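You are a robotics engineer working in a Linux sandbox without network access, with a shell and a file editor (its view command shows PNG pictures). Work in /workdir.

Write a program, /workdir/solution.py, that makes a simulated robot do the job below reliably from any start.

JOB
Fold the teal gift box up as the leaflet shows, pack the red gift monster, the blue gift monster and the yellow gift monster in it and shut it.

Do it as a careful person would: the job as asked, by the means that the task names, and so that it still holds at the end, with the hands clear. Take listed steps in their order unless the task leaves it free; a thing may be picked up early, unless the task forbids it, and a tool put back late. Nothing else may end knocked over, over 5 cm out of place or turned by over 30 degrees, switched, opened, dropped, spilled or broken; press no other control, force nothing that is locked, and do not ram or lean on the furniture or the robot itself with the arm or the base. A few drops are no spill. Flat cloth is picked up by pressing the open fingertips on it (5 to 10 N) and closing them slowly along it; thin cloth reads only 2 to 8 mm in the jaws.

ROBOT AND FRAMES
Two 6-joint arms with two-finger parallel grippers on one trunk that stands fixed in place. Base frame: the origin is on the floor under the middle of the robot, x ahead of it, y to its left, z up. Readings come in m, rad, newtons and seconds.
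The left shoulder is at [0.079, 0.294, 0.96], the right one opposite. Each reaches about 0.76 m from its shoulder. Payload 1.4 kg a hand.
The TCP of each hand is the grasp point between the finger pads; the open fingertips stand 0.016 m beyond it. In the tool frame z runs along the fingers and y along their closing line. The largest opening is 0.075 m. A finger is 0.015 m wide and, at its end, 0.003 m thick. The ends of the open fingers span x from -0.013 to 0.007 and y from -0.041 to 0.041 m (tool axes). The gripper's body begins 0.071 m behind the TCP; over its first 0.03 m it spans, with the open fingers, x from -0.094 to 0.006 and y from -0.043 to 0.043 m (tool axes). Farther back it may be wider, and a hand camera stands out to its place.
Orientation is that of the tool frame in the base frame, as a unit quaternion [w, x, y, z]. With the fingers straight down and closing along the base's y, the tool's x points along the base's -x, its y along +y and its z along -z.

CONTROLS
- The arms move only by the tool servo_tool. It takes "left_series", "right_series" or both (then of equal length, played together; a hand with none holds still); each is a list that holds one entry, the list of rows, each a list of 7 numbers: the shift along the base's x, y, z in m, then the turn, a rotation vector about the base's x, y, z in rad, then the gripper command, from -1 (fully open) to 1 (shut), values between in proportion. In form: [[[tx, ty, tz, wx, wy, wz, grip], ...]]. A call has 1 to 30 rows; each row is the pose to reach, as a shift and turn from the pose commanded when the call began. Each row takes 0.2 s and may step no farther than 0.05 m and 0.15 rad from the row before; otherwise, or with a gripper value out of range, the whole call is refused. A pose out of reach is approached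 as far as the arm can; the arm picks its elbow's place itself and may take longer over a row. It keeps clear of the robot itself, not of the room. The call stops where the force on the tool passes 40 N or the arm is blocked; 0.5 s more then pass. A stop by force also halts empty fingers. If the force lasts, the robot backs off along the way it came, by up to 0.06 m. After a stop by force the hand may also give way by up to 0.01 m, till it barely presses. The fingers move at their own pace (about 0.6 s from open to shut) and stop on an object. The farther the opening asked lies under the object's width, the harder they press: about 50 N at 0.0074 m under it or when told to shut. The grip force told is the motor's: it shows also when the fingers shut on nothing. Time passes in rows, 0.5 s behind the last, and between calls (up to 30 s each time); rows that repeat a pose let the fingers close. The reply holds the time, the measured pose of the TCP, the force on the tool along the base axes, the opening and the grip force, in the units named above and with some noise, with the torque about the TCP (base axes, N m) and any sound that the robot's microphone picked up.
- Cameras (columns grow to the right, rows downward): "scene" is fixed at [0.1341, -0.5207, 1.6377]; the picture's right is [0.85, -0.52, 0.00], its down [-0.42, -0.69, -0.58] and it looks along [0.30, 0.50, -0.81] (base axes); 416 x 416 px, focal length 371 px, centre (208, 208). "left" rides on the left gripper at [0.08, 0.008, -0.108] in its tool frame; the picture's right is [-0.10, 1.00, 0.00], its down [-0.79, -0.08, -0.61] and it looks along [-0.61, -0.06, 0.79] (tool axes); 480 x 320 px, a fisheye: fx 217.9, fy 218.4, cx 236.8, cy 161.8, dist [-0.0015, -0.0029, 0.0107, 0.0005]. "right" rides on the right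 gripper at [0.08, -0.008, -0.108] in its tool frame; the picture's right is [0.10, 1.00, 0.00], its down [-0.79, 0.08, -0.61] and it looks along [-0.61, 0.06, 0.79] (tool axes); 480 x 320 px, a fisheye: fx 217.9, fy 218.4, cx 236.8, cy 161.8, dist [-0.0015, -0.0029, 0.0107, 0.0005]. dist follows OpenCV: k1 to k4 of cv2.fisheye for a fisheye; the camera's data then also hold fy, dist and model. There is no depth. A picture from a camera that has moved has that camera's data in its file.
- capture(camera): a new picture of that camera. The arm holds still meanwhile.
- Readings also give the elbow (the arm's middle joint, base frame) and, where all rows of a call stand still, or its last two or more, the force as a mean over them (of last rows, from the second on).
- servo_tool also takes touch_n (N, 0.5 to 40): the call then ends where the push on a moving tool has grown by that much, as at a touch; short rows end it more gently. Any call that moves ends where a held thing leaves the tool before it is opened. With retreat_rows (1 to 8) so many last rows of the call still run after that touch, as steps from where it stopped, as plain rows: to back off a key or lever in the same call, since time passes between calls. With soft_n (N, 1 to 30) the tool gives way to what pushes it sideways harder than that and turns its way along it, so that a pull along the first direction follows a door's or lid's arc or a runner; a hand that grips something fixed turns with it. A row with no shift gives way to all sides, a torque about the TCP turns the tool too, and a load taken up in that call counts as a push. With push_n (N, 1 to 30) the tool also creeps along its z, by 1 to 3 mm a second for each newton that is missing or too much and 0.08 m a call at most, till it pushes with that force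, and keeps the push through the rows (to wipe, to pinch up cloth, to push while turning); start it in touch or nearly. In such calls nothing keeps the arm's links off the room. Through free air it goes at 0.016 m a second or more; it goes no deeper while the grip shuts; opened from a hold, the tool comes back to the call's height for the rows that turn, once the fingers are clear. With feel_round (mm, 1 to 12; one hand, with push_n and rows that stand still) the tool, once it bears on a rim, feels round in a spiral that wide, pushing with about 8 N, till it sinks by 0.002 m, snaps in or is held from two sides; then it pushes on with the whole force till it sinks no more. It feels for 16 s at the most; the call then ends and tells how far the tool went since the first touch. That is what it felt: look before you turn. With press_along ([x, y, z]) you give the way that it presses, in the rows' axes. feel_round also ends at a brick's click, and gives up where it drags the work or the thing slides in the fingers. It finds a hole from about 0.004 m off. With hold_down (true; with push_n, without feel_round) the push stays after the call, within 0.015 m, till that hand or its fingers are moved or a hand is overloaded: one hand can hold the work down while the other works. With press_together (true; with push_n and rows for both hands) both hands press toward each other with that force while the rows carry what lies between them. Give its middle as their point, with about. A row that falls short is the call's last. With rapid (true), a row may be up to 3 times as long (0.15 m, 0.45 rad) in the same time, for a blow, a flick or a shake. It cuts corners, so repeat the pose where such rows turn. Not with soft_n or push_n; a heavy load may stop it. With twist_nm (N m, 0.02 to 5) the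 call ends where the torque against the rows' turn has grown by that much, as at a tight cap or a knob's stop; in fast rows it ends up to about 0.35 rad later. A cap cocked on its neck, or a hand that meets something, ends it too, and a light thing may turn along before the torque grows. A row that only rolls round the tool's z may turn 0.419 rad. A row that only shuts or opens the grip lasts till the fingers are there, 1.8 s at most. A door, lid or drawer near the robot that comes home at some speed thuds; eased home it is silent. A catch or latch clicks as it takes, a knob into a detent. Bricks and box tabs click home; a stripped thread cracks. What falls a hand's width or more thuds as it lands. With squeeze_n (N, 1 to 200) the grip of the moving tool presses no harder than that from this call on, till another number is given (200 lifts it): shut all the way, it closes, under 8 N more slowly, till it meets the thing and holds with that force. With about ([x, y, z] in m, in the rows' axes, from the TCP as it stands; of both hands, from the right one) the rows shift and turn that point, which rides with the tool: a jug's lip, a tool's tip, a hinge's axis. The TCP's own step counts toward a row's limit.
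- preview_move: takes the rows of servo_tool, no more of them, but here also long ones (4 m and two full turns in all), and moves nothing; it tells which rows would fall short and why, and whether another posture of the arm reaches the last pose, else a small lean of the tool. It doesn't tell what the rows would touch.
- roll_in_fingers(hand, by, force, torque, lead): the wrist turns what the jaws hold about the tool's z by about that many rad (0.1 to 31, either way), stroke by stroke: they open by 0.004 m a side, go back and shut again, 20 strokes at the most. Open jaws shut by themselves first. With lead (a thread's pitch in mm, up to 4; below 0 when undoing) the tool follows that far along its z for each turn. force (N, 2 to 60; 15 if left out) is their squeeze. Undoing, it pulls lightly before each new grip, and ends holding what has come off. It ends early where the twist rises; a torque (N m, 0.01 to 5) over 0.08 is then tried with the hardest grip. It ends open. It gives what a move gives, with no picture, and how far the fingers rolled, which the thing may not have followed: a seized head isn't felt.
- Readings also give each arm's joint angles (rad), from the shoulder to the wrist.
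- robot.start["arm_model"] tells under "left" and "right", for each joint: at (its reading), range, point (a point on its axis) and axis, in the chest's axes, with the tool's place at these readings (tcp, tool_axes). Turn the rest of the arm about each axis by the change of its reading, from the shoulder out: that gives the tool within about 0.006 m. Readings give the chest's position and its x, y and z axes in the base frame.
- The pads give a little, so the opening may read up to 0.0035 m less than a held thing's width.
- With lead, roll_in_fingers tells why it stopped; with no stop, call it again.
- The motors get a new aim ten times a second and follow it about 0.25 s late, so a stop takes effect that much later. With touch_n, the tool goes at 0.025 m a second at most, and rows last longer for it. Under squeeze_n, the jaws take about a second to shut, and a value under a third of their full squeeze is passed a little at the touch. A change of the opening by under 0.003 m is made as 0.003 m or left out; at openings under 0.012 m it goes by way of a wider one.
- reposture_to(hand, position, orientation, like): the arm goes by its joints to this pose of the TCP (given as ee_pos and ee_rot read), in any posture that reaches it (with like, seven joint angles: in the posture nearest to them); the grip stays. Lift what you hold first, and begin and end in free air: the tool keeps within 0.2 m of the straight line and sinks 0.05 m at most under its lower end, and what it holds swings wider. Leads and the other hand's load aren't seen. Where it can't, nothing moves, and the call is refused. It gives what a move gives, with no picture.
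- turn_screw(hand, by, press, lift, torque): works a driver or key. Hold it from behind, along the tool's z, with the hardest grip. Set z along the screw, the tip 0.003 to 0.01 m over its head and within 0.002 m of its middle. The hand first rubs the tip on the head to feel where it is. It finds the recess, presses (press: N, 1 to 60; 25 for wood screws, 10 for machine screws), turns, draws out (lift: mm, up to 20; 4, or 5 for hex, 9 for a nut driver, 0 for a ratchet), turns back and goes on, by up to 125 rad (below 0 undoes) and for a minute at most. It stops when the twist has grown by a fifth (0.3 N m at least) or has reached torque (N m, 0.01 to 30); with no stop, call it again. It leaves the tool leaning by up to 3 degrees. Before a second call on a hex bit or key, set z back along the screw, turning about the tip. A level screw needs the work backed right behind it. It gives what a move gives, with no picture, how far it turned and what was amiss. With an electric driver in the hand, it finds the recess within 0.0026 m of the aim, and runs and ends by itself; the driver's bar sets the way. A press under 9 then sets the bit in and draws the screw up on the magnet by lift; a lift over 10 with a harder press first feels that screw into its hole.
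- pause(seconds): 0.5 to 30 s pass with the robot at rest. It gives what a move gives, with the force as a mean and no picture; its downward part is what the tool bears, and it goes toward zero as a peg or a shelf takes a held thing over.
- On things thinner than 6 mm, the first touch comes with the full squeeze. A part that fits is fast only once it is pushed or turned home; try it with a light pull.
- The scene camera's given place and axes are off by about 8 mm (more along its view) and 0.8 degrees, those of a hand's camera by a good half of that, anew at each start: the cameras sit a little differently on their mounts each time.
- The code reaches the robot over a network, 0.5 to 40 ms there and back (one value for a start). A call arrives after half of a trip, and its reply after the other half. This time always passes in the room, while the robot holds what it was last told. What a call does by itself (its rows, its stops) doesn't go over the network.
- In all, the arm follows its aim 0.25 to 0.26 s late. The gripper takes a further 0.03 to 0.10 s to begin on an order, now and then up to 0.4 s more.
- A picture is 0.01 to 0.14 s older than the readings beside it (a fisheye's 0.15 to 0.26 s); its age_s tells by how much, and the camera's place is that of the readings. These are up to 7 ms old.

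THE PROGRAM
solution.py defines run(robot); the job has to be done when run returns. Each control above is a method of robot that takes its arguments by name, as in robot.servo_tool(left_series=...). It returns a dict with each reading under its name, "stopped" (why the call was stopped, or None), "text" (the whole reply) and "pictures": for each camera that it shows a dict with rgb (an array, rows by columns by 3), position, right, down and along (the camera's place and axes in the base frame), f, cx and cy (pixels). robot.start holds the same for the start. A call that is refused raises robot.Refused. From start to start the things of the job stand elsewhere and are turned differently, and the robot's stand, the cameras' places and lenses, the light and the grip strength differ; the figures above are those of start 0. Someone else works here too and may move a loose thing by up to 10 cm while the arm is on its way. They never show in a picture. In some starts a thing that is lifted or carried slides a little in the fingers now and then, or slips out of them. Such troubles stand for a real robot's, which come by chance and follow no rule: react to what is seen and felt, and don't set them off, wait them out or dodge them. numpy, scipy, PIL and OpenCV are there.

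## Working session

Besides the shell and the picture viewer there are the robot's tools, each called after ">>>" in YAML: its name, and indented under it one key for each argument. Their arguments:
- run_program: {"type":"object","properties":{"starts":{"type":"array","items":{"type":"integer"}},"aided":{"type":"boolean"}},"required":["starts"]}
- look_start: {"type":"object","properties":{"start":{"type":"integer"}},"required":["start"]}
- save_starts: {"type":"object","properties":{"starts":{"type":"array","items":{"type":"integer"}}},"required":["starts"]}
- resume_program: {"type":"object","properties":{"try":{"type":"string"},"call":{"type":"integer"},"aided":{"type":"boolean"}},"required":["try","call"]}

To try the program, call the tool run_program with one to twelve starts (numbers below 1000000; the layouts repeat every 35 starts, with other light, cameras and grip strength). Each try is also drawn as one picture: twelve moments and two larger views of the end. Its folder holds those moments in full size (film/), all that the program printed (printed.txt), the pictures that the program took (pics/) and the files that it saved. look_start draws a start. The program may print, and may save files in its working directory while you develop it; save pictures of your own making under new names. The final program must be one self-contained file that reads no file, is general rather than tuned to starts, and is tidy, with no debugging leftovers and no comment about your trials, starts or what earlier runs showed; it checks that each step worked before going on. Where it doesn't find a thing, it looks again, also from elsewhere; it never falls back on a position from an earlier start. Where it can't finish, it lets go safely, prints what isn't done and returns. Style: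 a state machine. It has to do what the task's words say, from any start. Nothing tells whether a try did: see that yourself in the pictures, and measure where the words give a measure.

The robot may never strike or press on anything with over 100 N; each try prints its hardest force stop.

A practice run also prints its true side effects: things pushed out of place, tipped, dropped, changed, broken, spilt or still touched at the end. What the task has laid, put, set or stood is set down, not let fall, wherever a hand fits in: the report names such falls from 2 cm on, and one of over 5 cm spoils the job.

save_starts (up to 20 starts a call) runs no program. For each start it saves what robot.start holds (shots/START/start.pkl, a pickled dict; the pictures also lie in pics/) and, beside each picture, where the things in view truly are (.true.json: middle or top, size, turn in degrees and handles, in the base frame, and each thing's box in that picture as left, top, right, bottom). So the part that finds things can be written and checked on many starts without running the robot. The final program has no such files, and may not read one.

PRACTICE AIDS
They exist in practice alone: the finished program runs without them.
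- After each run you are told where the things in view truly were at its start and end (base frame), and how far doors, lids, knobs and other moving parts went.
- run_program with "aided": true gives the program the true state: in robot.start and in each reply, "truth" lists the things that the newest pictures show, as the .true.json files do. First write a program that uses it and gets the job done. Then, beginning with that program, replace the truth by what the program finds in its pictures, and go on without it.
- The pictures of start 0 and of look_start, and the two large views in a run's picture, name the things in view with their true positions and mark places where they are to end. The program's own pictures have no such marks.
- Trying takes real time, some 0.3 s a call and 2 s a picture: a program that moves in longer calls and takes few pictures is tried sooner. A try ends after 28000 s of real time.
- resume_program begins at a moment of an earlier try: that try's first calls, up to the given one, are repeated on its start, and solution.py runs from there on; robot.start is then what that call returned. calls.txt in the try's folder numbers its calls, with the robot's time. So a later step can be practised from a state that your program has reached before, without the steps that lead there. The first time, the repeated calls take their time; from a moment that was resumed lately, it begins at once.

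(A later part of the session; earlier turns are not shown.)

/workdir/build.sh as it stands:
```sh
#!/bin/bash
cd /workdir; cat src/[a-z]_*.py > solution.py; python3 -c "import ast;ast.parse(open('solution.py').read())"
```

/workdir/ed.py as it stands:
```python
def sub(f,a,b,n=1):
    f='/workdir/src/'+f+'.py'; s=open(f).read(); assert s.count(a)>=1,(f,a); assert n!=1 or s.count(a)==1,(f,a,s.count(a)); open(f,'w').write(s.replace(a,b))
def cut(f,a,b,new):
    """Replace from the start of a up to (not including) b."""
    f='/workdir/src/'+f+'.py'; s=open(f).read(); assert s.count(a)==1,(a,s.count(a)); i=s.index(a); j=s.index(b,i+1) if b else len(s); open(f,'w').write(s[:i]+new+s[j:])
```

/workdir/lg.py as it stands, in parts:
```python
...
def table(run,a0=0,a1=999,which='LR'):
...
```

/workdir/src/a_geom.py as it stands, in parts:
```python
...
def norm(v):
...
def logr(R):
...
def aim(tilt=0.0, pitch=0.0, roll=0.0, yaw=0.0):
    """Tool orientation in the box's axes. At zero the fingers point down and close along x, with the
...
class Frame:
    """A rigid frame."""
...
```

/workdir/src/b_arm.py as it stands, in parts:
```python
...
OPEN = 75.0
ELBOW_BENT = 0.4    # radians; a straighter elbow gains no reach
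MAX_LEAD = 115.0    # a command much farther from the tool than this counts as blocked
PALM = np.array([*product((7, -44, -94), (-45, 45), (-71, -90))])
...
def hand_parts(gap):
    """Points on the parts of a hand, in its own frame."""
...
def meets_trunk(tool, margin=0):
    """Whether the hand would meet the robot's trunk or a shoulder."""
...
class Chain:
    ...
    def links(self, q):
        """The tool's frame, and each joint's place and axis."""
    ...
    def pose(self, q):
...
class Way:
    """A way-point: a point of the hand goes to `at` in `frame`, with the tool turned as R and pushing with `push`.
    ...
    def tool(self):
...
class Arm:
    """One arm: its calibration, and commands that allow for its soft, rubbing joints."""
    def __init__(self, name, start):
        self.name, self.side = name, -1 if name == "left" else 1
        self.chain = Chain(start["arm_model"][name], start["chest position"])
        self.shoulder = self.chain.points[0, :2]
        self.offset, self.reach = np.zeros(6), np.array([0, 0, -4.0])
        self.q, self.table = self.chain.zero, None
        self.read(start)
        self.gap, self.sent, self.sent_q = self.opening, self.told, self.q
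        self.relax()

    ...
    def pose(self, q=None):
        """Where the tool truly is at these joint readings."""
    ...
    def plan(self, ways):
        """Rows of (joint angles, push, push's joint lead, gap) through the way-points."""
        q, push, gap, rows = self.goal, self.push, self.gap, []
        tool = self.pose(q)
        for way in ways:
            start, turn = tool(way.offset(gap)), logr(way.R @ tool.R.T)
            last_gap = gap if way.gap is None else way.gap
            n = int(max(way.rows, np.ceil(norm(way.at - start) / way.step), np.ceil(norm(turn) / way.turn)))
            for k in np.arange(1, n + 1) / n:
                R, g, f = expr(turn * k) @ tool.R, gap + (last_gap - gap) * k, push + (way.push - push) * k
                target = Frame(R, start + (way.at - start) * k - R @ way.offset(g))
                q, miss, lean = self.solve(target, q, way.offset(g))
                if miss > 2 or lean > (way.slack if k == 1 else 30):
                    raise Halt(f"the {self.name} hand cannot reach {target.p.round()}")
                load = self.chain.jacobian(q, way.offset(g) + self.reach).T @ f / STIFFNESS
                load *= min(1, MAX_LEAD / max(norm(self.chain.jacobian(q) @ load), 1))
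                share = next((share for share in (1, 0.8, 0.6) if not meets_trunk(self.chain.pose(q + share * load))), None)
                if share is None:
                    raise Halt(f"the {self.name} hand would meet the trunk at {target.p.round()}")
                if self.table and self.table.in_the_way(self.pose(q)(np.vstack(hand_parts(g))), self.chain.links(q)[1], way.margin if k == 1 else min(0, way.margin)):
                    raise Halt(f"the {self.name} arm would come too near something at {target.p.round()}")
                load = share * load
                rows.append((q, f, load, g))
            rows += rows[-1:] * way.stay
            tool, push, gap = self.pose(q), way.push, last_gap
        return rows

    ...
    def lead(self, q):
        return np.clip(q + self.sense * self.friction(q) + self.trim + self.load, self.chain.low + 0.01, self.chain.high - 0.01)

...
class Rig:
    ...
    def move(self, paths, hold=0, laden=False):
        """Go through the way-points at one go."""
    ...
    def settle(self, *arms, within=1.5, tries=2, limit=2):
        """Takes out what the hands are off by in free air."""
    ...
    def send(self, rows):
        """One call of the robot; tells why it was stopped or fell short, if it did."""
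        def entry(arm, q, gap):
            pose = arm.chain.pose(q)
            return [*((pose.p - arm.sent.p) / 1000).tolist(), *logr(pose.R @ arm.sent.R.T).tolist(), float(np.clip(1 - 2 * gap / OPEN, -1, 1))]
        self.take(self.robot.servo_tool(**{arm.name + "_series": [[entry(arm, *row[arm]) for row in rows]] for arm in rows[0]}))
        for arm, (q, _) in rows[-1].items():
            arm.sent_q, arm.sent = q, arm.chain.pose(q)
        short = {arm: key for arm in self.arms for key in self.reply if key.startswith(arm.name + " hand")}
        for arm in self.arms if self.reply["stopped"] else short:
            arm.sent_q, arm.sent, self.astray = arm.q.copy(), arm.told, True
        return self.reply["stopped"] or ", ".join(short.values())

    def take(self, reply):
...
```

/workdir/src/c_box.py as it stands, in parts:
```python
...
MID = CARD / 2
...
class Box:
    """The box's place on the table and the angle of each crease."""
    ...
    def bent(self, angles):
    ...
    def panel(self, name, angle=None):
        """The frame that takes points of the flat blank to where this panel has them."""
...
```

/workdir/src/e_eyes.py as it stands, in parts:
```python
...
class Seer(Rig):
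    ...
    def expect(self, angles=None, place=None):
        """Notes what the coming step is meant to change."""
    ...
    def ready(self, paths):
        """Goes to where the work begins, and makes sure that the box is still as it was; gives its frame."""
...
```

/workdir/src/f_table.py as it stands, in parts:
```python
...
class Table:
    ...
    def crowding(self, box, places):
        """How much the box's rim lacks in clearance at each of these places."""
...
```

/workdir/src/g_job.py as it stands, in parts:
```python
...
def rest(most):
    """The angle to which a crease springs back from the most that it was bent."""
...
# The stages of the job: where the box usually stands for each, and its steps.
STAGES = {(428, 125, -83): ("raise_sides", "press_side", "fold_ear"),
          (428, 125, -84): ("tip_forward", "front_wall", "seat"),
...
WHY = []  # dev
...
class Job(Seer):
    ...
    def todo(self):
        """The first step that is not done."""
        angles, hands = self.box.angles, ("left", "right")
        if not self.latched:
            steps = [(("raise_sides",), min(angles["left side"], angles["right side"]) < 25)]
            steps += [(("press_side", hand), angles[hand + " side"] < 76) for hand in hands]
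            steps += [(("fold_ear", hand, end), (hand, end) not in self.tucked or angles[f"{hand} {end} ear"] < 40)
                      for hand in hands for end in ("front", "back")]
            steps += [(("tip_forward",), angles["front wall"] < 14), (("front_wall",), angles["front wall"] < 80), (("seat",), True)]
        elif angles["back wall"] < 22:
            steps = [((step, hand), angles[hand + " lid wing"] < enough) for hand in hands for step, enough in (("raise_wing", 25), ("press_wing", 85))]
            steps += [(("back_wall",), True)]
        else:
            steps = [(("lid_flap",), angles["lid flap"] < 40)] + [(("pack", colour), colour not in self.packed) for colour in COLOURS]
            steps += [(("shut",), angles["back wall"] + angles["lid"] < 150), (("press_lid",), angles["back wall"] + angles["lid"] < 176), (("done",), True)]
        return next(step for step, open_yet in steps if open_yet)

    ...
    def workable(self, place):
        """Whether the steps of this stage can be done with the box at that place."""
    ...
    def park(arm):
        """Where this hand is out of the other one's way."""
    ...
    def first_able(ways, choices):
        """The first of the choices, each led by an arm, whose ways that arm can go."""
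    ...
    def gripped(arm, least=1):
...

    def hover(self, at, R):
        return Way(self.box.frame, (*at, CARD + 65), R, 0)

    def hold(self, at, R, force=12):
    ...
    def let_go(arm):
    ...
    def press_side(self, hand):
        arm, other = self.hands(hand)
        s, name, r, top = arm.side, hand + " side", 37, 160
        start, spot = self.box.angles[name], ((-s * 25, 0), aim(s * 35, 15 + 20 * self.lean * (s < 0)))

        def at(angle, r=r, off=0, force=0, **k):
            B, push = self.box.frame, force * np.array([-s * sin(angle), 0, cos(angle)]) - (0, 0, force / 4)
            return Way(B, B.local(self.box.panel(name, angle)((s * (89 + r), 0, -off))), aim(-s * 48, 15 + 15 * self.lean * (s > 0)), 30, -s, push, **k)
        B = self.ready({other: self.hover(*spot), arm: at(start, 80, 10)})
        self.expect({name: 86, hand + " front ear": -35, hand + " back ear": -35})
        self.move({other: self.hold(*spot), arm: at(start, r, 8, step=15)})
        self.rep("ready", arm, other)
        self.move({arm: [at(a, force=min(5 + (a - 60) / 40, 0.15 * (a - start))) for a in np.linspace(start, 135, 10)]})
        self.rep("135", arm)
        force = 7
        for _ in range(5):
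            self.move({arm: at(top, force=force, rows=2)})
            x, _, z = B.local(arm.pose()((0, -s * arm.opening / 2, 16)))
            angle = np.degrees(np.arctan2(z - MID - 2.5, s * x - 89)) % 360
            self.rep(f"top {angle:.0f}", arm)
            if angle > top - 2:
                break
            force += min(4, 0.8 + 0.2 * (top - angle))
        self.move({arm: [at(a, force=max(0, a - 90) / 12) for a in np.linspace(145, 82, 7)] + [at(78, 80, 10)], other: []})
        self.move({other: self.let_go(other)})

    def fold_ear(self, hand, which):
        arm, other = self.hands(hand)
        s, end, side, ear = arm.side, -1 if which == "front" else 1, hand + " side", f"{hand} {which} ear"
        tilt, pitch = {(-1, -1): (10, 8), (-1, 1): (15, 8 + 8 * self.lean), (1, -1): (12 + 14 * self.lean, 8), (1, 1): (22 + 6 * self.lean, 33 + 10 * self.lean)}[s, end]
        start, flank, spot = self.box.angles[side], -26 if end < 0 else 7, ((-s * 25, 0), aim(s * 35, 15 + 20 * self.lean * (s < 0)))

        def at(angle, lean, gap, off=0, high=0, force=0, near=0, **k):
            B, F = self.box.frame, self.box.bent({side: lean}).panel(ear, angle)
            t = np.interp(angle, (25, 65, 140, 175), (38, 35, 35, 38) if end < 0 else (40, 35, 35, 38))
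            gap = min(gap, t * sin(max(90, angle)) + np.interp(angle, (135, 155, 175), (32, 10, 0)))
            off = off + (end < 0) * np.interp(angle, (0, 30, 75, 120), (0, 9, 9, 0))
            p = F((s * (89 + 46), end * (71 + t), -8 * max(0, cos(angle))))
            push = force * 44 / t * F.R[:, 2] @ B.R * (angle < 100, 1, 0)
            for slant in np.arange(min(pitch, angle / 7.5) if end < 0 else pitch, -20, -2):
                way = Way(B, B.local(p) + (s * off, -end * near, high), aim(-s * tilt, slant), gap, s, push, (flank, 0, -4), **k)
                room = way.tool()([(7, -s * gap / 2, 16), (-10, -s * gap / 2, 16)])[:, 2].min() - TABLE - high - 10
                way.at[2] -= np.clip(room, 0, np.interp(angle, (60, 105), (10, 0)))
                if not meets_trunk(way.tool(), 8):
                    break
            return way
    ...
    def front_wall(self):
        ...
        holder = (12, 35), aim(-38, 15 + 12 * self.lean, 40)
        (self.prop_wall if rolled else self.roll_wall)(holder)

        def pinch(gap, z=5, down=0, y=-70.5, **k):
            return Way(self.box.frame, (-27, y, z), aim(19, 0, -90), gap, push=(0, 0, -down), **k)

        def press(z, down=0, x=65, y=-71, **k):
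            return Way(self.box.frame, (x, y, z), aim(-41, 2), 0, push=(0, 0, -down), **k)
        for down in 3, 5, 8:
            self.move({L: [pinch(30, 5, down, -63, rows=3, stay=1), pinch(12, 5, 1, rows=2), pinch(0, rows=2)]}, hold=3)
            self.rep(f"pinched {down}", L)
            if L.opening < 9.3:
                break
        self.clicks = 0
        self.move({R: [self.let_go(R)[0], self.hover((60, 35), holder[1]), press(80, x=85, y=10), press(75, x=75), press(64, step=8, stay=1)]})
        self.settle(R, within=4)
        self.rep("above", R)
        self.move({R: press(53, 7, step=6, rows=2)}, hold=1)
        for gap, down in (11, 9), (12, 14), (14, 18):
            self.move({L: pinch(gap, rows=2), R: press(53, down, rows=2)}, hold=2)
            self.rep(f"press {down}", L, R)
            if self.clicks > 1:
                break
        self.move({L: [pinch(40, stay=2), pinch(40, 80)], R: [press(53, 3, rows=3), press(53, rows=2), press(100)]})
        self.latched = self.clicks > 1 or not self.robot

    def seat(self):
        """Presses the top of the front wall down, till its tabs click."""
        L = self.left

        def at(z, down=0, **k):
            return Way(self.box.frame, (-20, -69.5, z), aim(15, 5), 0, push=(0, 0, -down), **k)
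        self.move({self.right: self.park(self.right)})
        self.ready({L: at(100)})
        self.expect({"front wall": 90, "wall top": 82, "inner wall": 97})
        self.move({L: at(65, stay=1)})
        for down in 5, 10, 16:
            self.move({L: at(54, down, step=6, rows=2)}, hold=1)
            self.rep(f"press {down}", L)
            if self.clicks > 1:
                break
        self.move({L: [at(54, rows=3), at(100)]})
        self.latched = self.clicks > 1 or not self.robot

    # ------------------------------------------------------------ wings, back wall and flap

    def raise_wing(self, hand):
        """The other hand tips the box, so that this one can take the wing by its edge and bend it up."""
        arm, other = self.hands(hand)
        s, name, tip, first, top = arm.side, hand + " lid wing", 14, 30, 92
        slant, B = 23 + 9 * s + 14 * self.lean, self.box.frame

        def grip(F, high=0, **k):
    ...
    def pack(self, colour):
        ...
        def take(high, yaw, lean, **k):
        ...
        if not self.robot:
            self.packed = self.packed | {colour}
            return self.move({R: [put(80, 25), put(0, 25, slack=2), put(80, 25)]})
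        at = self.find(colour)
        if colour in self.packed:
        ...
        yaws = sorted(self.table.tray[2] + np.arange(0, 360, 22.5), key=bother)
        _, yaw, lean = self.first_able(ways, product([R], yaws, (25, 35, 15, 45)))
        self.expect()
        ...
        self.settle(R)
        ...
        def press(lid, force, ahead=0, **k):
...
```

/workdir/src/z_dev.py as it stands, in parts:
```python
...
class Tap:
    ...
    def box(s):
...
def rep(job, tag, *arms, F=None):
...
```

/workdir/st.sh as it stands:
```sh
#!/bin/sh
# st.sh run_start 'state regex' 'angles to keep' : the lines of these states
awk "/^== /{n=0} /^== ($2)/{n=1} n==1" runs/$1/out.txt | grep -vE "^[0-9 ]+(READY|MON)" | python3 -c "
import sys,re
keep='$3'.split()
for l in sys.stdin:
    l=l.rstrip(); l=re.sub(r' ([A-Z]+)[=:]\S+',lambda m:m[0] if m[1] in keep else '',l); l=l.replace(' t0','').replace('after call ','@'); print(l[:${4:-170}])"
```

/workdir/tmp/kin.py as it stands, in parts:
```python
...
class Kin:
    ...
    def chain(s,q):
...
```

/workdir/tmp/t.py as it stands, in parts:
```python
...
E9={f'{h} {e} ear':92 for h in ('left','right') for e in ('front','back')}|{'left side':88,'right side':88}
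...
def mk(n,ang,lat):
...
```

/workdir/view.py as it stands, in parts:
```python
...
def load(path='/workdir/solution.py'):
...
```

```bash
cd /workdir; cat tmp/at.py | head -60; cat tmp/tw.py; cat tmp/t.py; ls runs | tail -12; df -h . | tail -1
```

```text
"""at.py run:n,n,.. cx cy cz scale az:el ... : hands and true box (in the tracker's gauge)"""
import sys,pickle,glob,numpy as np,cv2
sys.path.insert(0,'/workdir'); from view import *
start=pickle.load(open('/workdir/shots/0/start.pkl','rb'))
rows=[]; c=tuple(map(float,sys.argv[2:5])); sc=float(sys.argv[5]); views=[tuple(map(float,v.split(':'))) for v in sys.argv[6:]]
def tb(t): return S.Box(t['']['centre'][0]*1000,t['']['centre'][1]*1000,t['']['yaw'],{n:t[n]['now'] for n in S.CREASES if n in t})
for spec in sys.argv[1].split('+'):
    run,ns=spec.split(':'); d=glob.glob(f'/workdir/runs/{run}')[0]; log={e['n']:e for e in pickle.load(open(d+'/log.pkl','rb'))}; looks=pickle.load(open(d+'/looks.pkl','rb'))
    for n in map(int,ns.split(',')):
        e=log[n]; lk=[l for l in looks if l['n']<=n][-1]
        G=S.on_table(*lk['box'][0])@tb(log[lk['n']]['truth']).frame.inverse(); T=tb(e['truth']); F=G@T.frame
        box=S.Box(*F.p[:2],np.degrees(np.arctan2(F.R[1,0],F.R[0,0])),T.angles); hands=[]
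        for name in 'left','right':
            a=S.Arm(name,start); a.read(e['r']); a.offset=e['arms'][name]['offset']; hands.append((a.pose(),a.opening))
        sol=solids(box,hands)
        rows.append(np.hstack([draw(sol,box.frame,az,el,c,sc,(300,230),f'{run[-7:]} {n}') for az,el in views]))
k=max(1,4//len(views)); rows+=[rows[0]*0]*(-len(rows)%k)
cv2.imwrite('/workdir/tmp/a.png',np.vstack([np.hstack(rows[i:i+k]) for i in range(0,len(rows),k)])[...,::-1])
"""tw.py ck_file [state words] : plans that state from a checkpoint, with each lean"""
import sys,glob; sys.path.insert(0,'/workdir'); import solution as S
job,state,n,truth=S.load_obj(glob.glob('/workdir/runs/'+sys.argv[1]+'*')[0]); state=tuple(sys.argv[2:]) or state
print(state, job.box.place.round(), {k:round(v) for k,v in job.box.angles.items() if k in ('back wall','lid','lid flap')})
for lean in 0,.5,1:
    t=job.twin(); t.lean=lean
    try: t.step(*state); print(lean,'ok'); break
    except S.Halt as e:
        import traceback; print(lean,e,[f.lineno for f in traceback.extract_tb(e.__traceback__)][2:4])
import sys,time; sys.path.insert(0,'/workdir')
from dry import *
from collections import Counter
E9={f'{h} {e} ear':92 for h in ('left','right') for e in ('front','back')}|{'left side':88,'right side':88}
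F9=E9|{'front wall':90,'wall top':82,'inner wall':97}; W9=F9|{'left lid wing':94,'right lid wing':94}
def mk(n,ang,lat):
    j=S.Job(Fake(n)); j.robot=None; j.table=j.left.table=j.right.table=table_of(n); j.latched=lat; j.tucked=frozenset((h,e) for h in ("left","right") for e in ("front","back") if ang); j.box=j.hoped=S.Box(400,150,-85,ang); j.to_lookout(j.LOOKOUTS[0]); return j
if __name__=='__main__':
  for n in map(int,sys.argv[1:]):
    out=[]
    for ang,lat in (({},False),(E9,False),(F9,True),(F9|{'left lid wing':94},True),(W9,True)):
        j=mk(n,ang,lat); t=time.time(); S.WHY.clear()
        try: p=j.best_place().round().astype(int).tolist()
        except S.Halt: p=Counter((s,w[:30]) for s,w in S.WHY).most_common(3)
        out.append(f'{p} {time.time()-t:.0f}s')
    print(n,j.table.edge.__round__(),*out,flush=True)
082_start12
082_start18
082_start22
082_start26
082_start7
083_start22
084_start0
084_start18
084_start26
084_start3
084_start7
084_start9
/dev/vda        252G  4.1G   78G   5% /
```

```bash
cd /workdir; cat > tmp/lead.py <<'E'
import sys,pickle,glob,numpy as np
sys.path.insert(0,'/workdir'); import solution as S
start=pickle.load(open('/workdir/shots/0/start.pkl','rb'))
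ch={n:S.Arm(n,start).chain for n in ('left','right')}
from collections import defaultdict
out=defaultdict(list)
for d in sorted(glob.glob('/workdir/runs/08[234]_*')):
    log=pickle.load(open(d+'/log.pkl','rb'))
    for a,b in zip(log,log[1:]):
        if a['call']!='servo_tool' or not b['arms']: continue
        for n in ch:
            q=np.array(a['r'][n+'_joint angles'])[S.JOINTS]; s=b['arms'][n]['sent']
            P,Q=ch[n].pose(s),ch[n].pose(q); dist=S.norm(P.p-Q.p)
            if dist>85: out[a['tag'].split()[0],n[0]].append((round(dist),round(np.degrees(S.norm(S.logr(P.R@Q.R.T)))),round(np.degrees(abs(s-q).max()))))
        if a['r']['stopped']: print(d[-9:],a['n'],a['tag'],a['r']['stopped'][:60])
    del log
for k,v in out.items(): print(k,len(v),sorted(set(v))[-6:])
E
python3 tmp/lead.py
```

```text
2_start26 108 press_side left stopped in row 2 (left hand): the force on the tool passed i
82_start7 23 push stopped in row 5 (left hand): the force on the tool passed i
82_start7 166 fold_ear right back stopped in row 7 (right hand): the held thing left the tool;
84_start0 192 front_wall stopped in row 9 (right hand): the arm was blocked (hand on 
84_start0 204 front_wall stopped in row 9 (right hand): the arm was blocked (hand on 
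84_start0 244 front_wall stopped in row 9 (right hand): the arm was blocked (hand on 
4_start18 119 fold_ear left back stopped in row 9 (right hand): the arm was blocked (hand on 
4_start18 135 fold_ear left back stopped in row 9 (right hand): the arm was blocked (hand on 
4_start18 151 fold_ear left back stopped in row 9 (right hand): the arm was blocked (hand on 
('raise_sides', 'r') 106 [(112, 15, 9), (112, 15, 10), (113, 15, 10), (118, 17, 7), (119, 17, 7), (119, 17, 8)]
('press_side', 'r') 99 [(116, 14, 8), (118, 14, 8), (119, 15, 9), (120, 18, 8), (135, 18, 8), (136, 18, 8)]
('fold_ear', 'r') 150 [(123, 19, 8), (124, 19, 8), (125, 19, 8), (137, 18, 7), (137, 19, 7), (138, 18, 7)]
('front_wall', 'r') 59 [(129, 17, 8), (133, 19, 8), (134, 19, 8), (138, 18, 8), (139, 19, 8), (140, 19, 8)]
('press_wing', 'r') 20 [(96, 12, 7), (97, 11, 7), (109, 13, 8), (115, 14, 8), (117, 14, 8), (125, 14, 9)]
('push', 'r') 1 [(98, 21, 21)]
('fold_ear', 'l') 14 [(89, 17, 10), (90, 17, 11), (92, 17, 10), (93, 17, 10)]
('press_wing', 'l') 1 [(85, 9, 7)]
('press_side', 'l') 1 [(85, 14, 9)]
```

```bash
cd /workdir; cat > tmp/lead2.py <<'E'
import sys,pickle,glob,numpy as np
sys.path.insert(0,'/workdir'); import solution as S
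np.set_printoptions(precision=1,suppress=True,linewidth=200)
start=pickle.load(open('/workdir/shots/0/start.pkl','rb'))
ch={n:S.Arm(n,start).chain for n in ('left','right')}
rows=[]
for d in sorted(glob.glob('/workdir/runs/08[024]_*')):
    log=pickle.load(open(d+'/log.pkl','rb')); prev=0
    for a,b in zip(log,log[1:]):
        if a['call']!='servo_tool' or not b['arms']: continue
        n='right'
        q=np.array(a['r'][n+'_joint angles'])[S.JOINTS]; s=b['arms'][n]['sent']
        P,Q=ch[n].pose(s),ch[n].pose(q); dist=S.norm(P.p-Q.p)
        if a['r']['stopped'] and 'blocked' in a['r']['stopped']:
            print(d[-9:],a['n'],a['tag'],a['r']['stopped'][:230] if not rows or a['n']==192 else '',np.degrees(q),a['r']['right_wrist_force'])
        elif dist>112 and prev<60: rows.append((round(dist),d[-9:],a['n'],a['tag'],str(P.p-Q.p),str(np.degrees(s-q)),str(np.degrees(q)),a['r']['right_wrist_force']))
        prev=dist
    del log
for r in sorted(rows)[-9:]: print(*r)
E
python3 tmp/lead2.py; sed -n 188,194p runs/084_start0/calls.txt | cut -c1-400
```

```text
188 292.4 s capture
189 297.0 s servo_tool
190 297.0 s capture
191 297.0 s capture
192 299.9 s servo_tool
193 301.0 s servo_tool
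194 301.9 s servo_toolTraceback (most recent call last):
  File "/workdir/tmp/lead2.py", line 8, in <module>
    log=pickle.load(open(d+'/log.pkl','rb')); prev=0
                    ~~~~^^^^^^^^^^^^^^^^^^^
FileNotFoundError: [Errno 2] No such file or directory: '/workdir/runs/080_start18/log.pkl'
```

```bash
cd /workdir; sed -i 's/08\[024\]/08[24]/' tmp/lead2.py; python3 tmp/lead2.py
```

```text
84_start0 192 front_wall stopped in row 9 (right hand): the arm was blocked (hand on something outside); the commanded pose is now the measured one [38.5 74.5 44.7 21.  80.1 16.8] [0.3, -1.5, 5.1]
84_start0 204 front_wall  [38.6 76.7 40.  23.9 80.4 17. ] [0.3, 0.1, 4.7]
84_start0 244 front_wall  [37.4 75.6 42.4 22.7 78.7 14.9] [0.4, -1.2, 5.0]
4_start18 119 fold_ear left back  [49.3 71.5 51.3 20.3 75.7 55.3] [-0.6, -2.7, 4.1]
4_start18 135 fold_ear left back  [49.5 71.3 51.9 19.2 76.8 55.5] [-0.3, -3.3, 4.1]
4_start18 151 fold_ear left back  [49.6 72.7 48.5 21.7 77.1 55.4] [-1.2, -2.1, 4.6]
121 2_start12 162 front_wall [-47.5 -53.6 -97.4] [ 0.1  7.9  3.1  4.9  4.9 -0.9] [37.8 67.9 57.2 22.8 65.1  2.1] [-1.7, -2.3, 18.2]
123 84_start9 87 fold_ear left front [-49.7 -67.1 -91. ] [ 0.4  7.   3.3  7.9  3.9 -0.9] [48.  51.1 94.6 -2.9 85.  66.5] [-2.7, -3.4, 17.4]
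124 84_start9 99 fold_ear left back [-47.3 -66.6 -92.8] [ 0.3  7.5  2.6  8.1  4.1 -1. ] [48.1 51.5 93.6 -2.3 85.  66.8] [-2.1, -4.1, 20.8]
125 2_start12 227 press_wing right [ -54.1  -27.7 -109. ] [ 1.6  8.7  2.2  3.   4.1 -0.3] [31.7 72.9 49.1 19.9 71.3 41.6] [-6.4, -10.2, 20.3]
128 84_start7 172 front_wall [ -55.8  -48.9 -104.9] [ 0.2  7.8  3.6  5.7  3.4 -1.4] [35.2 71.1 49.8 22.3 65.5  4.2] [0.4, -2.6, 19.3]
133 82_start1 181 front_wall [ -48.4  -68.4 -103.1] [-0.2  7.7  3.6  7.1  3.1 -0.6] [47.1 63.  67.5  9.8 77.6 16.5] [-1.9, -3.4, 18.8]
136 4_start18 79 press_side left [ -42.4  -67.8 -110.2] [ 0.3  8.   3.4  6.5  5.  -1.5] [49.5 68.3 58.5 17.4 77.5 56.2] [-0.8, -3.8, 17.6]
138 4_start18 107 fold_ear left front [ -43.6  -69.8 -111.2] [ 0.2  7.4  4.7  5.9  4.9 -1.4] [49.4 69.9 55.2 19.1 77.4 55.8] [-3.0, -5.9, 18.2]
138 82_start1 201 front_wall [ -53.   -64.6 -109.3] [ 0.2  7.9  4.3  6.1  2.7 -0.5] [46.6 68.  56.8 16.1 77.2 15.6] [-1.3, -3.1, 19.1]
```

```bash
cd /workdir; for r in 084_start7 084_start3 084_start9; do ./st.sh $r "front_wall|seat" "FW WT IW LFE RFE" 200 | sed -E 's/box \[[^]]*\] //' | grep -vE "^[0-9 ]+(ready|first|second|upright|up):" | head -24; done
```

```text
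== front_wall @168 t=261.5
177 level: L tip(-22 -76 43) err(3 -5 -3) F(-1 -0 -5) g75.1 | -84 FW=91 WT=65 IW=57 LFE=95 RFE=94
178 over: L tip(-24 -73 17) err(1 0 -7) F(-1 -3 0) g44.7 | -84 FW=89 WT=94 IW=64 LFE=90 RFE=90
179 pinched 3: L tip(-26 -68 10) err(1 2 5) F(0 0 -2) g8.7 | -84 FW=90 WT=70 IW=111 LFE=90 RFE=90
182 above: R tip(67 -72 59) err(2 -1 -4) F(-1 1 -1) g0.0 | -84 FW=90 WT=70 IW=110 LFE=90 RFE=90
184 press 9: L tip(-25 -69 10) err(2 2 5) F(0 0 -1) g10.7 R tip(68 -74 50) err(3 -2 -3) F(-2 1 -10) g0.0 | -84 FW=90 WT=70 IW=109 LFE=90 RFE=90
185 press 14: L tip(-26 -68 10) err(1 2 5) F(0 0 -1) g11.9 R tip(68 -74 48) err(3 -3 -4) F(-1 1 -15) g0.0 | -84 FW=90 WT=70 IW=108 LFE=90 RFE=90
186 press 18: L tip(-25 -70 9) err(2 1 4) F(0 0 -1) g14.8 R tip(69 -76 46) err(4 -5 -7) F(-1 1 -19) g0.0 | -84 FW=90 WT=70 IW=108 LFE=90 RFE=90
190 LOOK [-10.1  -0.4   0.3] 80333 103 WT:80/70 IW:97/108 | -84 FW=90 WT=70 IW=108 LFE=90 RFE=90
== seat @190 t=306.9
195 press 5: L tip(-21 -76 56) err(-1 -6 2) F(0 1 -5) g0.0 | -84 FW=90 WT=70 IW=108 LFE=90 RFE=90
196 press 10: L tip(-21 -76 55) err(-0 -6 1) F(-0 1 -9) g0.0 | -84 FW=90 WT=70 IW=108 LFE=90 RFE=90
197 press 16: L tip(-22 -77 53) err(-2 -7 -1) F(-0 1 -15) g0.0 | -84 FW=90 WT=70 IW=108 LFE=90 RFE=90
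201 LOOK [-10.5  -0.5   0.1] 79895 96 WT:80/70 IW:97/108 | -84 FW=90 WT=70 IW=108 LFE=90 RFE=90
== seat @201 t=320.1
206 press 5: L tip(-22 -75 56) err(-1 -5 2) F(1 1 -5) g0.0 | -84 FW=90 WT=70 IW=108 LFE=90 RFE=90
207 press 10: L tip(-21 -75 55) err(-1 -5 1) F(0 1 -10) g0.0 | -84 FW=90 WT=70 IW=107 LFE=90 RFE=90
208 press 16: L tip(-22 -77 53) err(-2 -7 -1) F(0 1 -15) g0.0 | -84 FW=90 WT=70 IW=107 LFE=90 RFE=90
212 LOOK [-10.5  -0.1   0.2] 79991 96 WT:79/70 IW:97/107 | -84 FW=90 WT=70 IW=107 LFE=90 RFE=90
== seat @212 t=333.4
217 press 5: L tip(-22 -77 55) err(-2 -7 2) F(0 1 -4) g0.0 | -84 FW=90 WT=70 IW=107 LFE=90 RFE=90
218 press 10: L tip(-22 -78 55) err(-2 -8 1) F(-0 1 -8) g0.0 | -84 FW=90 WT=70 IW=107 LFE=90 RFE=90
219 press 16: L tip(-23 -78 53) err(-2 -9 -1) F(-0 1 -14) g0.0 | -84 FW=90 WT=70 IW=107 LFE=90 RFE=90
223 LOOK [-11.6  -0.2   0.2] 80160 99 WT:79/70 IW:97/107 | -84 FW=90 WT=70 IW=107 LFE=90 RFE=90
== front_wall @188 t=281.8
197 level: L tip(-22 -77 44) err(3 -6 -2) F(-1 -0 -4) g75.0 | -85 FW=91 WT=98 IW=19 LFE=94 RFE=94
198 over: L tip(-22 -71 19) err(3 3 -5) F(-1 -3 -0) g45.0 | -85 FW=90 WT=98 IW=58 LFE=92 RFE=92
199 pinched 3: L tip(-24 -67 11) err(3 3 6) F(0 -0 -2) g8.8 | -85 FW=90 WT=71 IW=109 LFE=90 RFE=90
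202 above: R tip(65 -69 61) err(-0 2 -3) F(-1 0 -1) g0.0 | -85 t1 FW=90 WT=72 IW=108 LFE=90 RFE=90
   ODD 204 {'heard': 'click, click'}
204 press 9: L tip(-25 -68 11) err(2 2 6) F(0 -0 -2) g10.7 R tip(68 -71 53) err(3 -0 -0) F(-2 0 -11) g0.0 | -85 FW=90 WT=84 IW=96 LFE=90 RFE=90
208 LOOK [-6.1  7.2  1.8] 82578 0 | -85 FW=89 WT=84 IW=95? LFE=90? RFE=90?
== front_wall @173 t=281.8
182 level: L tip(-22 -71 43) err(3 0 -3) F(-1 0 -6) g75.0 | -91 FW=90 WT=97 IW=15 LFE=94 RFE=94
183 over: L tip(-20 -67 22) err(5 7 -2) F(-0 -1 -5) g44.6 | -91 FW=90 WT=98 IW=50 LFE=92 RFE=92
184 pinched 3: L tip(-25 -67 9) err(2 3 3) F(1 2 -8) g8.4 | -91 FW=90 WT=69 IW=111 LFE=90 RFE=90
186 above: R tip(66 -68 62) err(1 3 -2) F(-2 -0 -2) g0.0 | -91 FW=90 WT=69 IW=111 LFE=90 RFE=90
   ODD 188 {'heard': 'click, click'}
188 press 9: L tip(-25 -68 9) err(2 3 3) F(1 2 -7) g11.6 R tip(69 -68 52) err(4 2 -1) F(-4 0 -12) g0.0 | -91 FW=90 WT=84 IW=95 LFE=90 RFE=90
192 LOOK [-2.6  1.4  0.9] 82802 3 LFE:95/90 | -91 FW=89 WT=84 IW=95 LFE=90 RFE=90?
```

```bash
cd /workdir; cat > tmp/trunk.py <<'E'
import sys,pickle,glob,numpy as np
sys.path.insert(0,'/workdir'); import solution as S
np.set_printoptions(precision=0,suppress=True,linewidth=220)
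start=pickle.load(open('/workdir/shots/0/start.pkl','rb'))
ch={n:S.Arm(n,start).chain for n in ('left','right')}
P=[(80, 0, -115), (0, 0, 0), (-20, 35, -90), (-20, -35, -90), (-44, 0, -170)]
log=pickle.load(open('/workdir/runs/084_start9/log.pkl','rb'))
for a in log:
    if a['n'] in (327,330,331,344,345,359) :
        for tag,q in (('q',np.array(a['r']['right_joint angles'])[S.JOINTS]),('goal',a['arms']['right']['goal'])):
            T,pts,_=ch['right'].links(q); print(a['n'],tag,np.degrees(q),T(P).ravel(),'j',pts[3],pts[4])
        print([ (k,v) for k,v in a['r'].items() if k.startswith('right hand')])
E
python3 tmp/trunk.py; grep -n "MON" runs/084_start9/out.txt | tail -3; grep "^table" runs/084_start9/out.txt
```

```text
327 q [ 59.  -3. 106.  72.  97.  63.] [  81.  -64. 1084.  176.  -68.  982.  185.  -35. 1074.  181. -105. 1073.  195.  -72. 1156.] j [ 193.  -76. 1226.] [ 216.  -38. 1156.]
327 goal [ 59.  -2. 105.  73.  97.  63.] [  82.  -62. 1086.  177.  -67.  984.  186.  -33. 1076.  182. -103. 1076.  196.  -70. 1159.] j [ 193.  -75. 1229.] [ 216.  -36. 1158.]
[]
330 q [ 50.   6. 132.  31.  68. -58.] [ 264. -178.  911.  220.  -66.  840.  196.  -96.  931.  262.  -71.  929.  235.  -93. 1012.] j [ 225. -103. 1082.] [ 259.  -62. 1017.]
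330 goal [ 50.   6. 131.  31.  68. -58.] [ 266. -177.  912.  223.  -64.  841.  198.  -95.  932.  264.  -70.  931.  237.  -93. 1014.] j [ 226. -103. 1083.] [ 261.  -62. 1019.]
[]
331 q [ 49.   9. 134.  27.  68. -59.] [ 264. -184.  890.  220.  -73.  817.  197. -101.  909.  262.  -76.  906.  237.  -97.  991.] j [ 228. -105. 1060.] [261. -66. 994.]
331 goal [ 48.  13. 135.  20.  68. -60.] [ 273. -182.  867.  229.  -69.  796.  205. -100.  887.  271.  -75.  886.  244.  -98.  969.] j [ 233. -107. 1038.] [269. -68. 973.]
[('right hand out of reach, approached as far as the arm can', "row 1 (row 1: the arm would meet the robot's body; short by 0.003 m and 0.0 rad)")]
344 q [ 50.   7. 131.  31.  68. -58.] [ 267. -178.  911.  223.  -66.  839.  199.  -95.  931.  265.  -70.  929.  238.  -93. 1012.] j [ 228. -102. 1082.] [ 262.  -62. 1017.]
344 goal [ 50.   6. 131.  31.  68. -58.] [ 268. -176.  912.  224.  -63.  841.  200.  -93.  932.  266.  -69.  931.  239.  -92. 1014.] j [ 228. -102. 1083.] [ 263.  -61. 1019.]
[]
345 q [ 49.  10. 134.  25.  68. -59.] [ 269. -183.  884.  224.  -72.  812.  201. -100.  903.  266.  -76.  901.  240.  -97.  985.] j [ 231. -106. 1054.] [265. -66. 989.]
345 goal [ 48.  13. 136.  20.  68. -60.] [ 273. -183.  867.  230.  -70.  796.  205. -100.  887.  271.  -76.  886.  244.  -99.  969.] j [ 234. -108. 1038.] [269. -68. 973.]
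[('right hand out of reach, approached as far as the arm can', "row 2 (row 2: the arm would meet the robot's body; short by 0.019 m and 0.0 rad)")]
359 q [ 49.  10. 134.  25.  68. -59.] [ 267. -183.  886.  223.  -72.  813.  200. -100.  905.  266.  -76.  902.  239.  -97.  986.] j [ 230. -106. 1056.] [264. -66. 990.]
359 goal [ 48.  13. 136.  20.  68. -60.] [ 273. -183.  867.  229.  -70.  796.  205. -100.  887.  271.  -76.  886.  243.  -99.  969.] j [ 233. -108. 1038.] [269. -69. 973.]
[('right hand out of reach, approached as far as the arm can', "row 2 (row 2: the arm would meet the robot's body; short by 0.02 m and 0.0 rad)")]
206:356 MON r[-40, 30] b[35, 31] y[-175, -145] ['blue', 'red'] | [-38, 31, 19] [39, 41, 18] [-171, -145, 20]
207:358 MON r[-47, 17] b[31, 26] y[-169, -150] ['blue', 'red'] | [-38, 31, 19] [39, 41, 18] [-171, -145, 20]
211:367 MON r[-40, 30] b[34, 32] y[-169, -151] ['blue', 'red'] | [-38, 31, 19] [39, 41, 18] [-171, -145, 20]
table {'tray': array([ 255., -140.,  -66.]), 'edge': np.int64(155), 'wall': np.int64(760), 'leaflet': np.int64(705)}
```

```bash
cd /workdir; cat > tmp/trunk2.py <<'E'
import sys,pickle,glob,numpy as np
sys.path.insert(0,'/workdir'); import solution as S
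np.set_printoptions(precision=0,suppress=True,linewidth=220)
start=pickle.load(open('/workdir/shots/0/start.pkl','rb'))
ch={n:S.Arm(n,start).chain for n in ('left','right')}
ok=[];bad=[]
for d in sorted(glob.glob('/workdir/runs/0*/log.pkl')):
    try: log=pickle.load(open(d,'rb'))
    except Exception: continue
    for a,b in zip(log,log[1:]):
        if a['call']!='servo_tool' or not b.get('arms'): continue
        for n in ch:
            q=np.array(a['r'][n+'_joint angles'])[S.JOINTS]; s=b['arms'][n]['sent']
            why=' '.join(str(v) for k,v in a['r'].items() if k.startswith(n+' hand'))
            T=ch[n].pose(s); gap=a['r'][n+'_opening']*1000
            rec=(d[14:26],a['n'],n[0],T.R,T.p,gap,s)
            if 'body' in why: bad.append(rec+(why,))
            elif T.p[0]<330: ok.append(rec)
    del log
pickle.dump((ok,bad),open('tmp/trunk.pkl','wb'))
print(len(ok),len(bad))
E
python3 tmp/trunk2.py; cat > tmp/trunk3.py <<'E'
import sys,pickle,glob,numpy as np
sys.path.insert(0,'/workdir'); import solution as S
np.set_printoptions(precision=0,suppress=True,linewidth=220)
ok,bad=pickle.load(open('/workdir/tmp/trunk.pkl','rb'))
def d(p): return np.hypot((p[:,0]-150).clip(0),(p[:,2]-830).clip(0))
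def show(r):
    T=S.Frame(r[3],r[4]); W,P,F1,F2=[T(x) for x in S.hand_parts(r[5])]; F=np.vstack([F1,F2])
    return r[0],r[1],r[2],round(r[5]),*[x[d(x).argmin()] for x in (W,P,F)]
for r in bad: print(*show(r),r[7][-34:-12])
print()
for k in range(3):
    rs=sorted(ok,key=lambda r:d(show(r)[4+k][None])[0])[:4]
    for r in rs: print(k,*show(r))
E
python3 tmp/trunk3.py
```

```text
Traceback (most recent call last):
  File "/workdir/tmp/trunk2.py", line 11, in <module>
    if a['call']!='servo_tool' or not b.get('arms'): continue
       ~^^^^^^^^
KeyError: 'call'
Traceback (most recent call last):
  File "/workdir/tmp/trunk3.py", line 4, in <module>
    ok,bad=pickle.load(open('/workdir/tmp/trunk.pkl','rb'))
                       ~~~~^^^^^^^^^^^^^^^^^^^^^^^^^^^^^^^
FileNotFoundError: [Errno 2] No such file or directory: '/workdir/tmp/trunk.pkl'
```

```bash
cd /workdir; sed -i "s/a\['call'\]!='servo_tool'/a.get('call')!='servo_tool'/" tmp/trunk2.py; python3 tmp/trunk2.py && python3 tmp/trunk3.py
```

```text
1778 7
022_start13/ 32 l 60 [195. 244. 855.] [287. 286. 852.] [297. 291. 826.] ody; short by 0.013 m 
022_start13/ 42 r 60 [214.  40. 816.] [302.  79. 843.] [317.  91. 821.] y; short by 0.011 m an
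081_start29/ 263 l 75 [134. 267. 963.] [224. 305. 963.] [251. 285. 926.] y; short by 0.004 m an
081_start29/ 269 l 75 [135. 265. 962.] [225. 302. 964.] [253. 281. 926.] y; short by 0.006 m an
084_start9/l 331 r 75 [ 250. -200.  873.] [ 192. -121.  882.] [165. -61. 855.] ody; short by 0.003 m 
084_start9/l 345 r 75 [ 255. -198.  866.] [ 197. -120.  875.] [169. -60. 849.] ody; short by 0.019 m 
084_start9/l 359 r 75 [ 253. -199.  868.] [ 196. -120.  877.] [169. -60. 850.] body; short by 0.02 m 

0 022_start13/ 31 l 0 [135. 243. 827.] [210. 322. 841.] [225. 298. 818.]
0 022_start13/ 41 r 0 [153. -20. 808.] [242.  20. 833.] [261.   2. 809.]
0 041_start13/ 59 l 2 [159. 232. 840.] [249. 271. 862.] [269. 250. 840.]
0 082_start26/ 87 l 75 [174. 220. 825.] [263. 265. 824.] [279. 265. 796.]
1 082_start26/ 155 l 30 [132.  49. 875.] [177. 126. 834.] [184. 119. 827.]
1 084_start26/ 51 r 0 [174. -32. 856.] [190.  57. 817.] [209.  45. 807.]
1 082_start26/ 156 l 56 [150.  16. 868.] [196.  98. 841.] [194. 101. 831.]
1 045_start13/ 63 l 45 [201. 250. 874.] [187. 153. 866.] [193. 147. 837.]
2 084_start9/l 346 r 75 [ 255. -198.  866.] [ 197. -120.  875.] [169. -60. 849.]
2 084_start9/l 360 r 75 [ 253. -199.  868.] [ 196. -120.  877.] [169. -60. 850.]
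2 084_start9/l 332 r 75 [ 250. -200.  873.] [ 192. -121.  882.] [165. -61. 855.]
2 084_start9/l 329 r 75 [ 251. -194.  885.] [ 192. -117.  896.] [179. -75. 820.]
```

```bash
cd /workdir; cp -r src old/src_084; cat > tmp/e1.py <<'E'
import sys; sys.path.insert(0,'/workdir')
from ed import *
sub('b_arm','MAX_LEAD = 115.0 ','MAX_LEAD = 100.0 ')
sub('b_arm','(-20, -35, -90), (-44, 0, -170)]','(-20, -35, -90), (-76, 47, -65), (-76, -47, -65), (-44, 0, -170)]')
sub('b_arm','self.chain.low + 0.01, self.chain.high - 0.01','self.chain.low + 0.025, self.chain.high - 0.025')
sub('b_arm','self.q, self.table = self.chain.zero, None','self.q, self.table, self.most_lead = self.chain.zero, None, MAX_LEAD')
sub('b_arm','load *= min(1, MAX_LEAD /','load *= min(1, self.most_lead /')
sub('b_arm','''        for arm in self.arms if self.reply["stopped"] else short:
''','''        for arm in self.arms if self.reply["stopped"] else short:
            if f"({arm.name} hand): the arm was blocked" in str(self.reply["stopped"]):
                arm.most_lead = max(70, arm.most_lead - 10)
''')
sub('g_job','("raise_sides", "press_side", "fold_ear")','("raise_sides", "press_side", "turn_ear", "fold_ear")')
sub('g_job','''            steps += [(("fold_ear", hand, end), (hand, end) not in self.tucked or angles[f"{hand} {end} ear"] < 40)
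                      for hand in hands for end in ("front", "back")]
''','''            for hand, (end, least) in product(hands, (("front", 15), ("back", -55))):
                ear = angles[f"{hand} {end} ear"]
                steps += [(("turn_ear", hand, end), ear < least), (("fold_ear", hand, end), (hand, end) not in self.tucked or ear < 40)]
''')
sub('g_job','''    def fold_ear(self, hand, which):
''','''    def turn_ear(self, hand, which):
        """Takes an ear from above and turns it in, past the angles at which a finger's push would jam it against the table."""
        arm, other = self.hands(hand)
        s, end, side, ear = arm.side, -1 if which == "front" else 1, hand + " side", f"{hand} {which} ear"
        stand, start, spot = self.box.angles[side], self.box.angles[ear], self.beside(arm)

        def ways(arm, top, pitch, roll, slack=3):
            def grip(angle, high=0, **k):
                F = self.box.bent({side: np.interp(angle, (0, 30), (stand, 83))}).panel(ear, angle)
                return Way(F, (s * (89 + 27 + high), end * (71 + 38), MID), aim(-s * 90, pitch, roll + 90 + 90 * end), slack=slack, turn=12, **k)
            free = rest(top) + 10
            return ([grip(start, 65, gap=36), grip(start, step=15), grip(start, gap=0, stay=2)] + [grip(a) for a in np.linspace(start, top, 11)[1:]]
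                    + [grip(top, stay=1), grip((top + free) / 2), grip(free), grip(free, gap=44, stay=2), grip(free, 60)])
        choice = self.first_able(ways, product([arm], (76, 68, 60) if end < 0 else (20,), (0, 12, -12), (0, 180)))
        self.ready({other: self.hover(*spot), arm: ways(*choice)[0]})
        self.expect({ear: rest(choice[1])})
        path = ways(*choice, slack=10)
        self.move({other: self.hold(*spot), arm: path[1:3]})
        self.rep(f"taken {choice[1:]}", arm)
        self.gripped(arm)
        self.move({arm: path[3:-4]})
        self.rep("turned", arm)
        self.move({arm: path[-4:]})
        self.move({other: self.let_go(other)})

    def fold_ear(self, hand, which):
''')
sub('g_job','''    def hover(self, at, R):''','''    def beside(self, arm):
        """Where and how the other hand holds the base down while this one works on its side."""
        return (-arm.side * 25, 0), aim(arm.side * 35, 15 + 20 * self.lean * (arm.side < 0))

    def hover(self, at, R):''')
sub('g_job','start, spot = self.box.angles[name], ((-s * 25, 0), aim(s * 35, 15 + 20 * self.lean * (s < 0)))','start, spot = self.box.angles[name], self.beside(arm)')
sub('g_job','-26 if end < 0 else 7, ((-s * 25, 0), aim(s * 35, 15 + 20 * self.lean * (s < 0)))','-26 if end < 0 else 7, self.beside(arm)')
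E
python3 tmp/e1.py; sh build.sh; ls runs/084_start26/ | grep ck_ | tr '\n' ' '; cat > tmp/t3.py <<'E'
import sys; sys.path.insert(0,'/workdir'); import solution as S, numpy as np
for s,end in (-1,-1),(1,-1),(1,1):
    F=S.Box(0,0,0,{'left side':90,'right side':90}).panel(('left' if s<0 else 'right')+(' front' if end<0 else ' back')+' ear',0)
    print(s,end,(F.R@S.aim(-s*90,12,90+90*end)).round(2).T.tolist(), F((s*116,end*109,1.5)))
E
python3 tmp/t3.py
```

```text
ck_108_194.60.pkl ck_111_196.60.pkl ck_121_211.30.pkl ck_124_213.50.pkl ck_135_229.30.pkl ck_138_231.30.pkl ck_147_247.20.pkl ck_150_249.40.pkl ck_159_264.50.pkl ck_162_266.50.pkl ck_176_286.50.pkl ck_179_288.50.pkl ck_192_307.00.pkl ck_195_309.10.pkl ck_209_328.80.pkl ck_212_330.90.pkl ck_85_154.80.pkl ck_88_159.30.pkl -1 -1 [[-0.0, -0.98, -0.21], [-1.0, 0.0, 0.0], [0.0, 0.21, -0.98]] [ -89.  -109.   768.5]
1 -1 [[-0.0, -0.98, -0.21], [-1.0, 0.0, 0.0], [0.0, 0.21, -0.98]] [  89.  -109.   768.5]
1 1 [[0.0, 0.98, 0.21], [1.0, -0.0, -0.0], [0.0, 0.21, -0.98]] [ 89.  109.  768.5]
```

```bash
cd /workdir; cat > tmp/e2.py <<'E'
import sys; sys.path.insert(0,'/workdir')
from ed import *
sub('g_job','np.interp(angle, (60, 105), (10, 0)))','np.interp(angle, (60, 105), (6 if end < 0 else 10, 0)))')
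cut('g_job','''        def press(z, down=0, x=65, y=-71, **k):''','''    # ------------------------------------------------------------ wings''','''        for down in 3, 5, 8:
            self.move({L: [pinch(30, 5, down, -63, rows=3, stay=1), pinch(12, 5, 1, rows=2), pinch(0, rows=2)]}, hold=3)
            self.rep(f"pinched {down}", L)
            if L.opening < 9.3:
                break
        presser = aim(-41, 2)
        self.move({R: [self.let_go(R)[0], self.hover((60, 35), holder[1]), Way(self.box.frame, (85, 10, 80), presser), Way(self.box.frame, (75, -67, 75), presser)]})
        self.press_tabs(R, (65, -67), presser, {L: pinch(11.5, rows=2)})
        self.move({L: [pinch(40, stay=2), pinch(40, 80)], R: self.let_go(R)})

    def press_tabs(self, arm, at, R, meanwhile):
        """Presses on the inner edge of the front wall's top, and a little to either side of it, till both tabs click."""
        def tip(aside, z, down=0, **k):
            return Way(self.box.frame, (at[0], at[1] + aside, z), R, 0, push=(0, down / 20, -down), **k)
        self.clicks = 0
        for aside in 0, 5, -5:
            self.move({arm: tip(aside, 64, step=8, stay=1)})
            self.settle(arm, within=2.5, tries=3)
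            self.rep("above", arm)
            self.move({arm: tip(aside, 53, 7, step=6, rows=2)}, hold=1)
            for down in 9, 15:
                self.move({arm: tip(aside, 53, down, rows=2)} | meanwhile, hold=2)
                self.rep(f"press {down}", arm, *meanwhile)
                self.latched = self.clicks > 1 or not self.robot
                if self.latched:
                    break
            self.move({arm: [tip(aside, 53, 3, rows=3), tip(aside, 53, rows=2)]})
            if self.latched:
                break

    def seat(self):
        """Presses home a front wall that is folded but has not clicked."""
        L = self.left
        self.move({self.right: self.park(self.right)})
        self.ready({L: Way(self.box.frame, (-20, -66, 100), aim(15), 0)})
        self.expect({"front wall": 90, "wall top": 82, "inner wall": 97})
        self.press_tabs(L, (-20, -66), aim(15), {})
        self.move({L: self.let_go(L)})

''')
sub('g_job','''(("front_wall",), angles["front wall"] < 80), (("seat",), True)]''','''(("front_wall",), angles["front wall"] < 80 or self.tries["seat",] >= self.tries["front_wall",]),
                      (("seat",), True)]''')
sub('g_job','''        _, yaw, lean = self.first_able(ways, product([R], yaws, (25, 35, 15, 45)))''','''        choices = [(R, yaw, lean) for yaw in yaws[max(0, self.tries["pack", colour] - 2):] for lean in (25, 35, 15, 45)]
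        _, yaw, lean = self.first_able(ways, sorted(choices, key=lambda choice: meets_trunk(take(0, *choice[1:], gap=OPEN).tool(), 12)))''')
E
python3 tmp/e2.py; sh build.sh; grep -n "def pinch" -A6 src/g_job.py; cd tmp; python3 t.py 0 7 18 26
```

```text
542:        def pinch(gap, z=5, down=0, y=-70.5, **k):
543-            return Way(self.box.frame, (-27, y, z), aim(19, 0, -90), gap, push=(0, 0, -down), **k)
544-
545-        for down in 3, 5, 8:
546-            self.move({L: [pinch(30, 5, down, -63, rows=3, stay=1), pinch(12, 5, 1, rows=2), pinch(0, rows=2)]}, hold=3)
547-            self.rep(f"pinched {down}", L)
548-            if L.opening < 9.3:
0 335 [428, 160, -83] 10s [473, 145, -84] 1s [370, 155, -90] 0s [385, 190, -100] 5s [430, 70, 0] 1s
7 325 [428, 130, -83] 2s [473, 130, -84] 5s [370, 125, -90] 2s [370, 160, -90] 4s [430, 70, 0] 3s
18 190 [413, 220, -73] 16s [413, 175, -74] 1s [340, 155, -70] 0s [295, 175, -70] 11s [385, 115, -10] 3s
26 110 [368, 130, -93] 14s [383, 130, -74] 79s [340, 125, -90] 0s [340, 130, -90] 0s [400, 55, -10] 2s
```

```bash
cd /workdir; grep -h "heard" runs/0[6-8]*/out.txt | sed -E 's/ODD [0-9]+//' | sort | uniq -c; grep -B3 "heard': 'click'" runs/0[6-8]*/out.txt | cut -c1-150 | head -12; cat > tmp/t4.py <<'E'
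from t import *
j=mk(26,E9,False); S.WHY.clear()
for p in (428,125,-84),(400,130,-84),(383,130,-84),(383,160,-84),(413,190,-84):
    S.WHY.clear(); print(p,j.workable(np.array(p)),j.table.crowding(j.box,np.array([p])).round(),S.WHY[:3])
print(vars(j.table))
E
cd tmp; python3 t4.py
```

```text
      7     {'heard': 'click, click'}
      1     {'heard': 'thud'}
(428, 125, -84) True [6273.] []
(400, 130, -84) True [2622.] []
(383, 130, -84) True [1170.] []
(383, 160, -84) True [1170.] []
(413, 190, -84) True [4122.] []
{'tray': array([ 282.6667, -203.3333,  117.    ]), 'edge': 110, 'leaflet': 680, 'wall': np.float64(703.0119596758877)}
```

```bash
cd /workdir/tmp; sed -i 's/^for p in .*/for p in (368,130,-84),(362,124,-94),(377,124,-84),(377,124,-94):/' t4.py; python3 t4.py | cut -c1-330
```

```text
(368, 130, -84) False [369.] [(('front_wall',), 'the left hand would meet the trunk at [226. 144. 790.]'), (('front_wall',), 'the left hand would meet the trunk at [226. 144. 790.]'), (('front_wall',), 'the left hand would meet the trunk at [226. 144. 790.]')]
(362, 124, -94) False [140.] [(('front_wall',), 'the left hand would meet the trunk at [225. 163. 790.]'), (('front_wall',), 'the left hand would meet the trunk at [225. 163. 790.]'), (('front_wall',), 'the left hand would meet the trunk at [225. 163. 790.]')]
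(377, 124, -84) False [796.] [(('front_wall',), 'the left hand would meet the trunk at [235. 138. 790.]'), (('front_wall',), 'the left hand would meet the trunk at [235. 138. 790.]'), (('front_wall',), 'the left hand would meet the trunk at [235. 138. 790.]')]
(377, 124, -94) False [720.] [(('front_wall',), 'the left hand would meet the trunk at [240. 163. 790.]'), (('front_wall',), 'the left hand would meet the trunk at [240. 163. 790.]'), (('front_wall',), 'the left hand would meet the trunk at [240. 163. 790.]')]
{'tray': array([ 282.6667, -203.3333,  117.    ]), 'edge': 110, 'leaflet': 680, 'wall': np.float64(703.0119596758877)}
```

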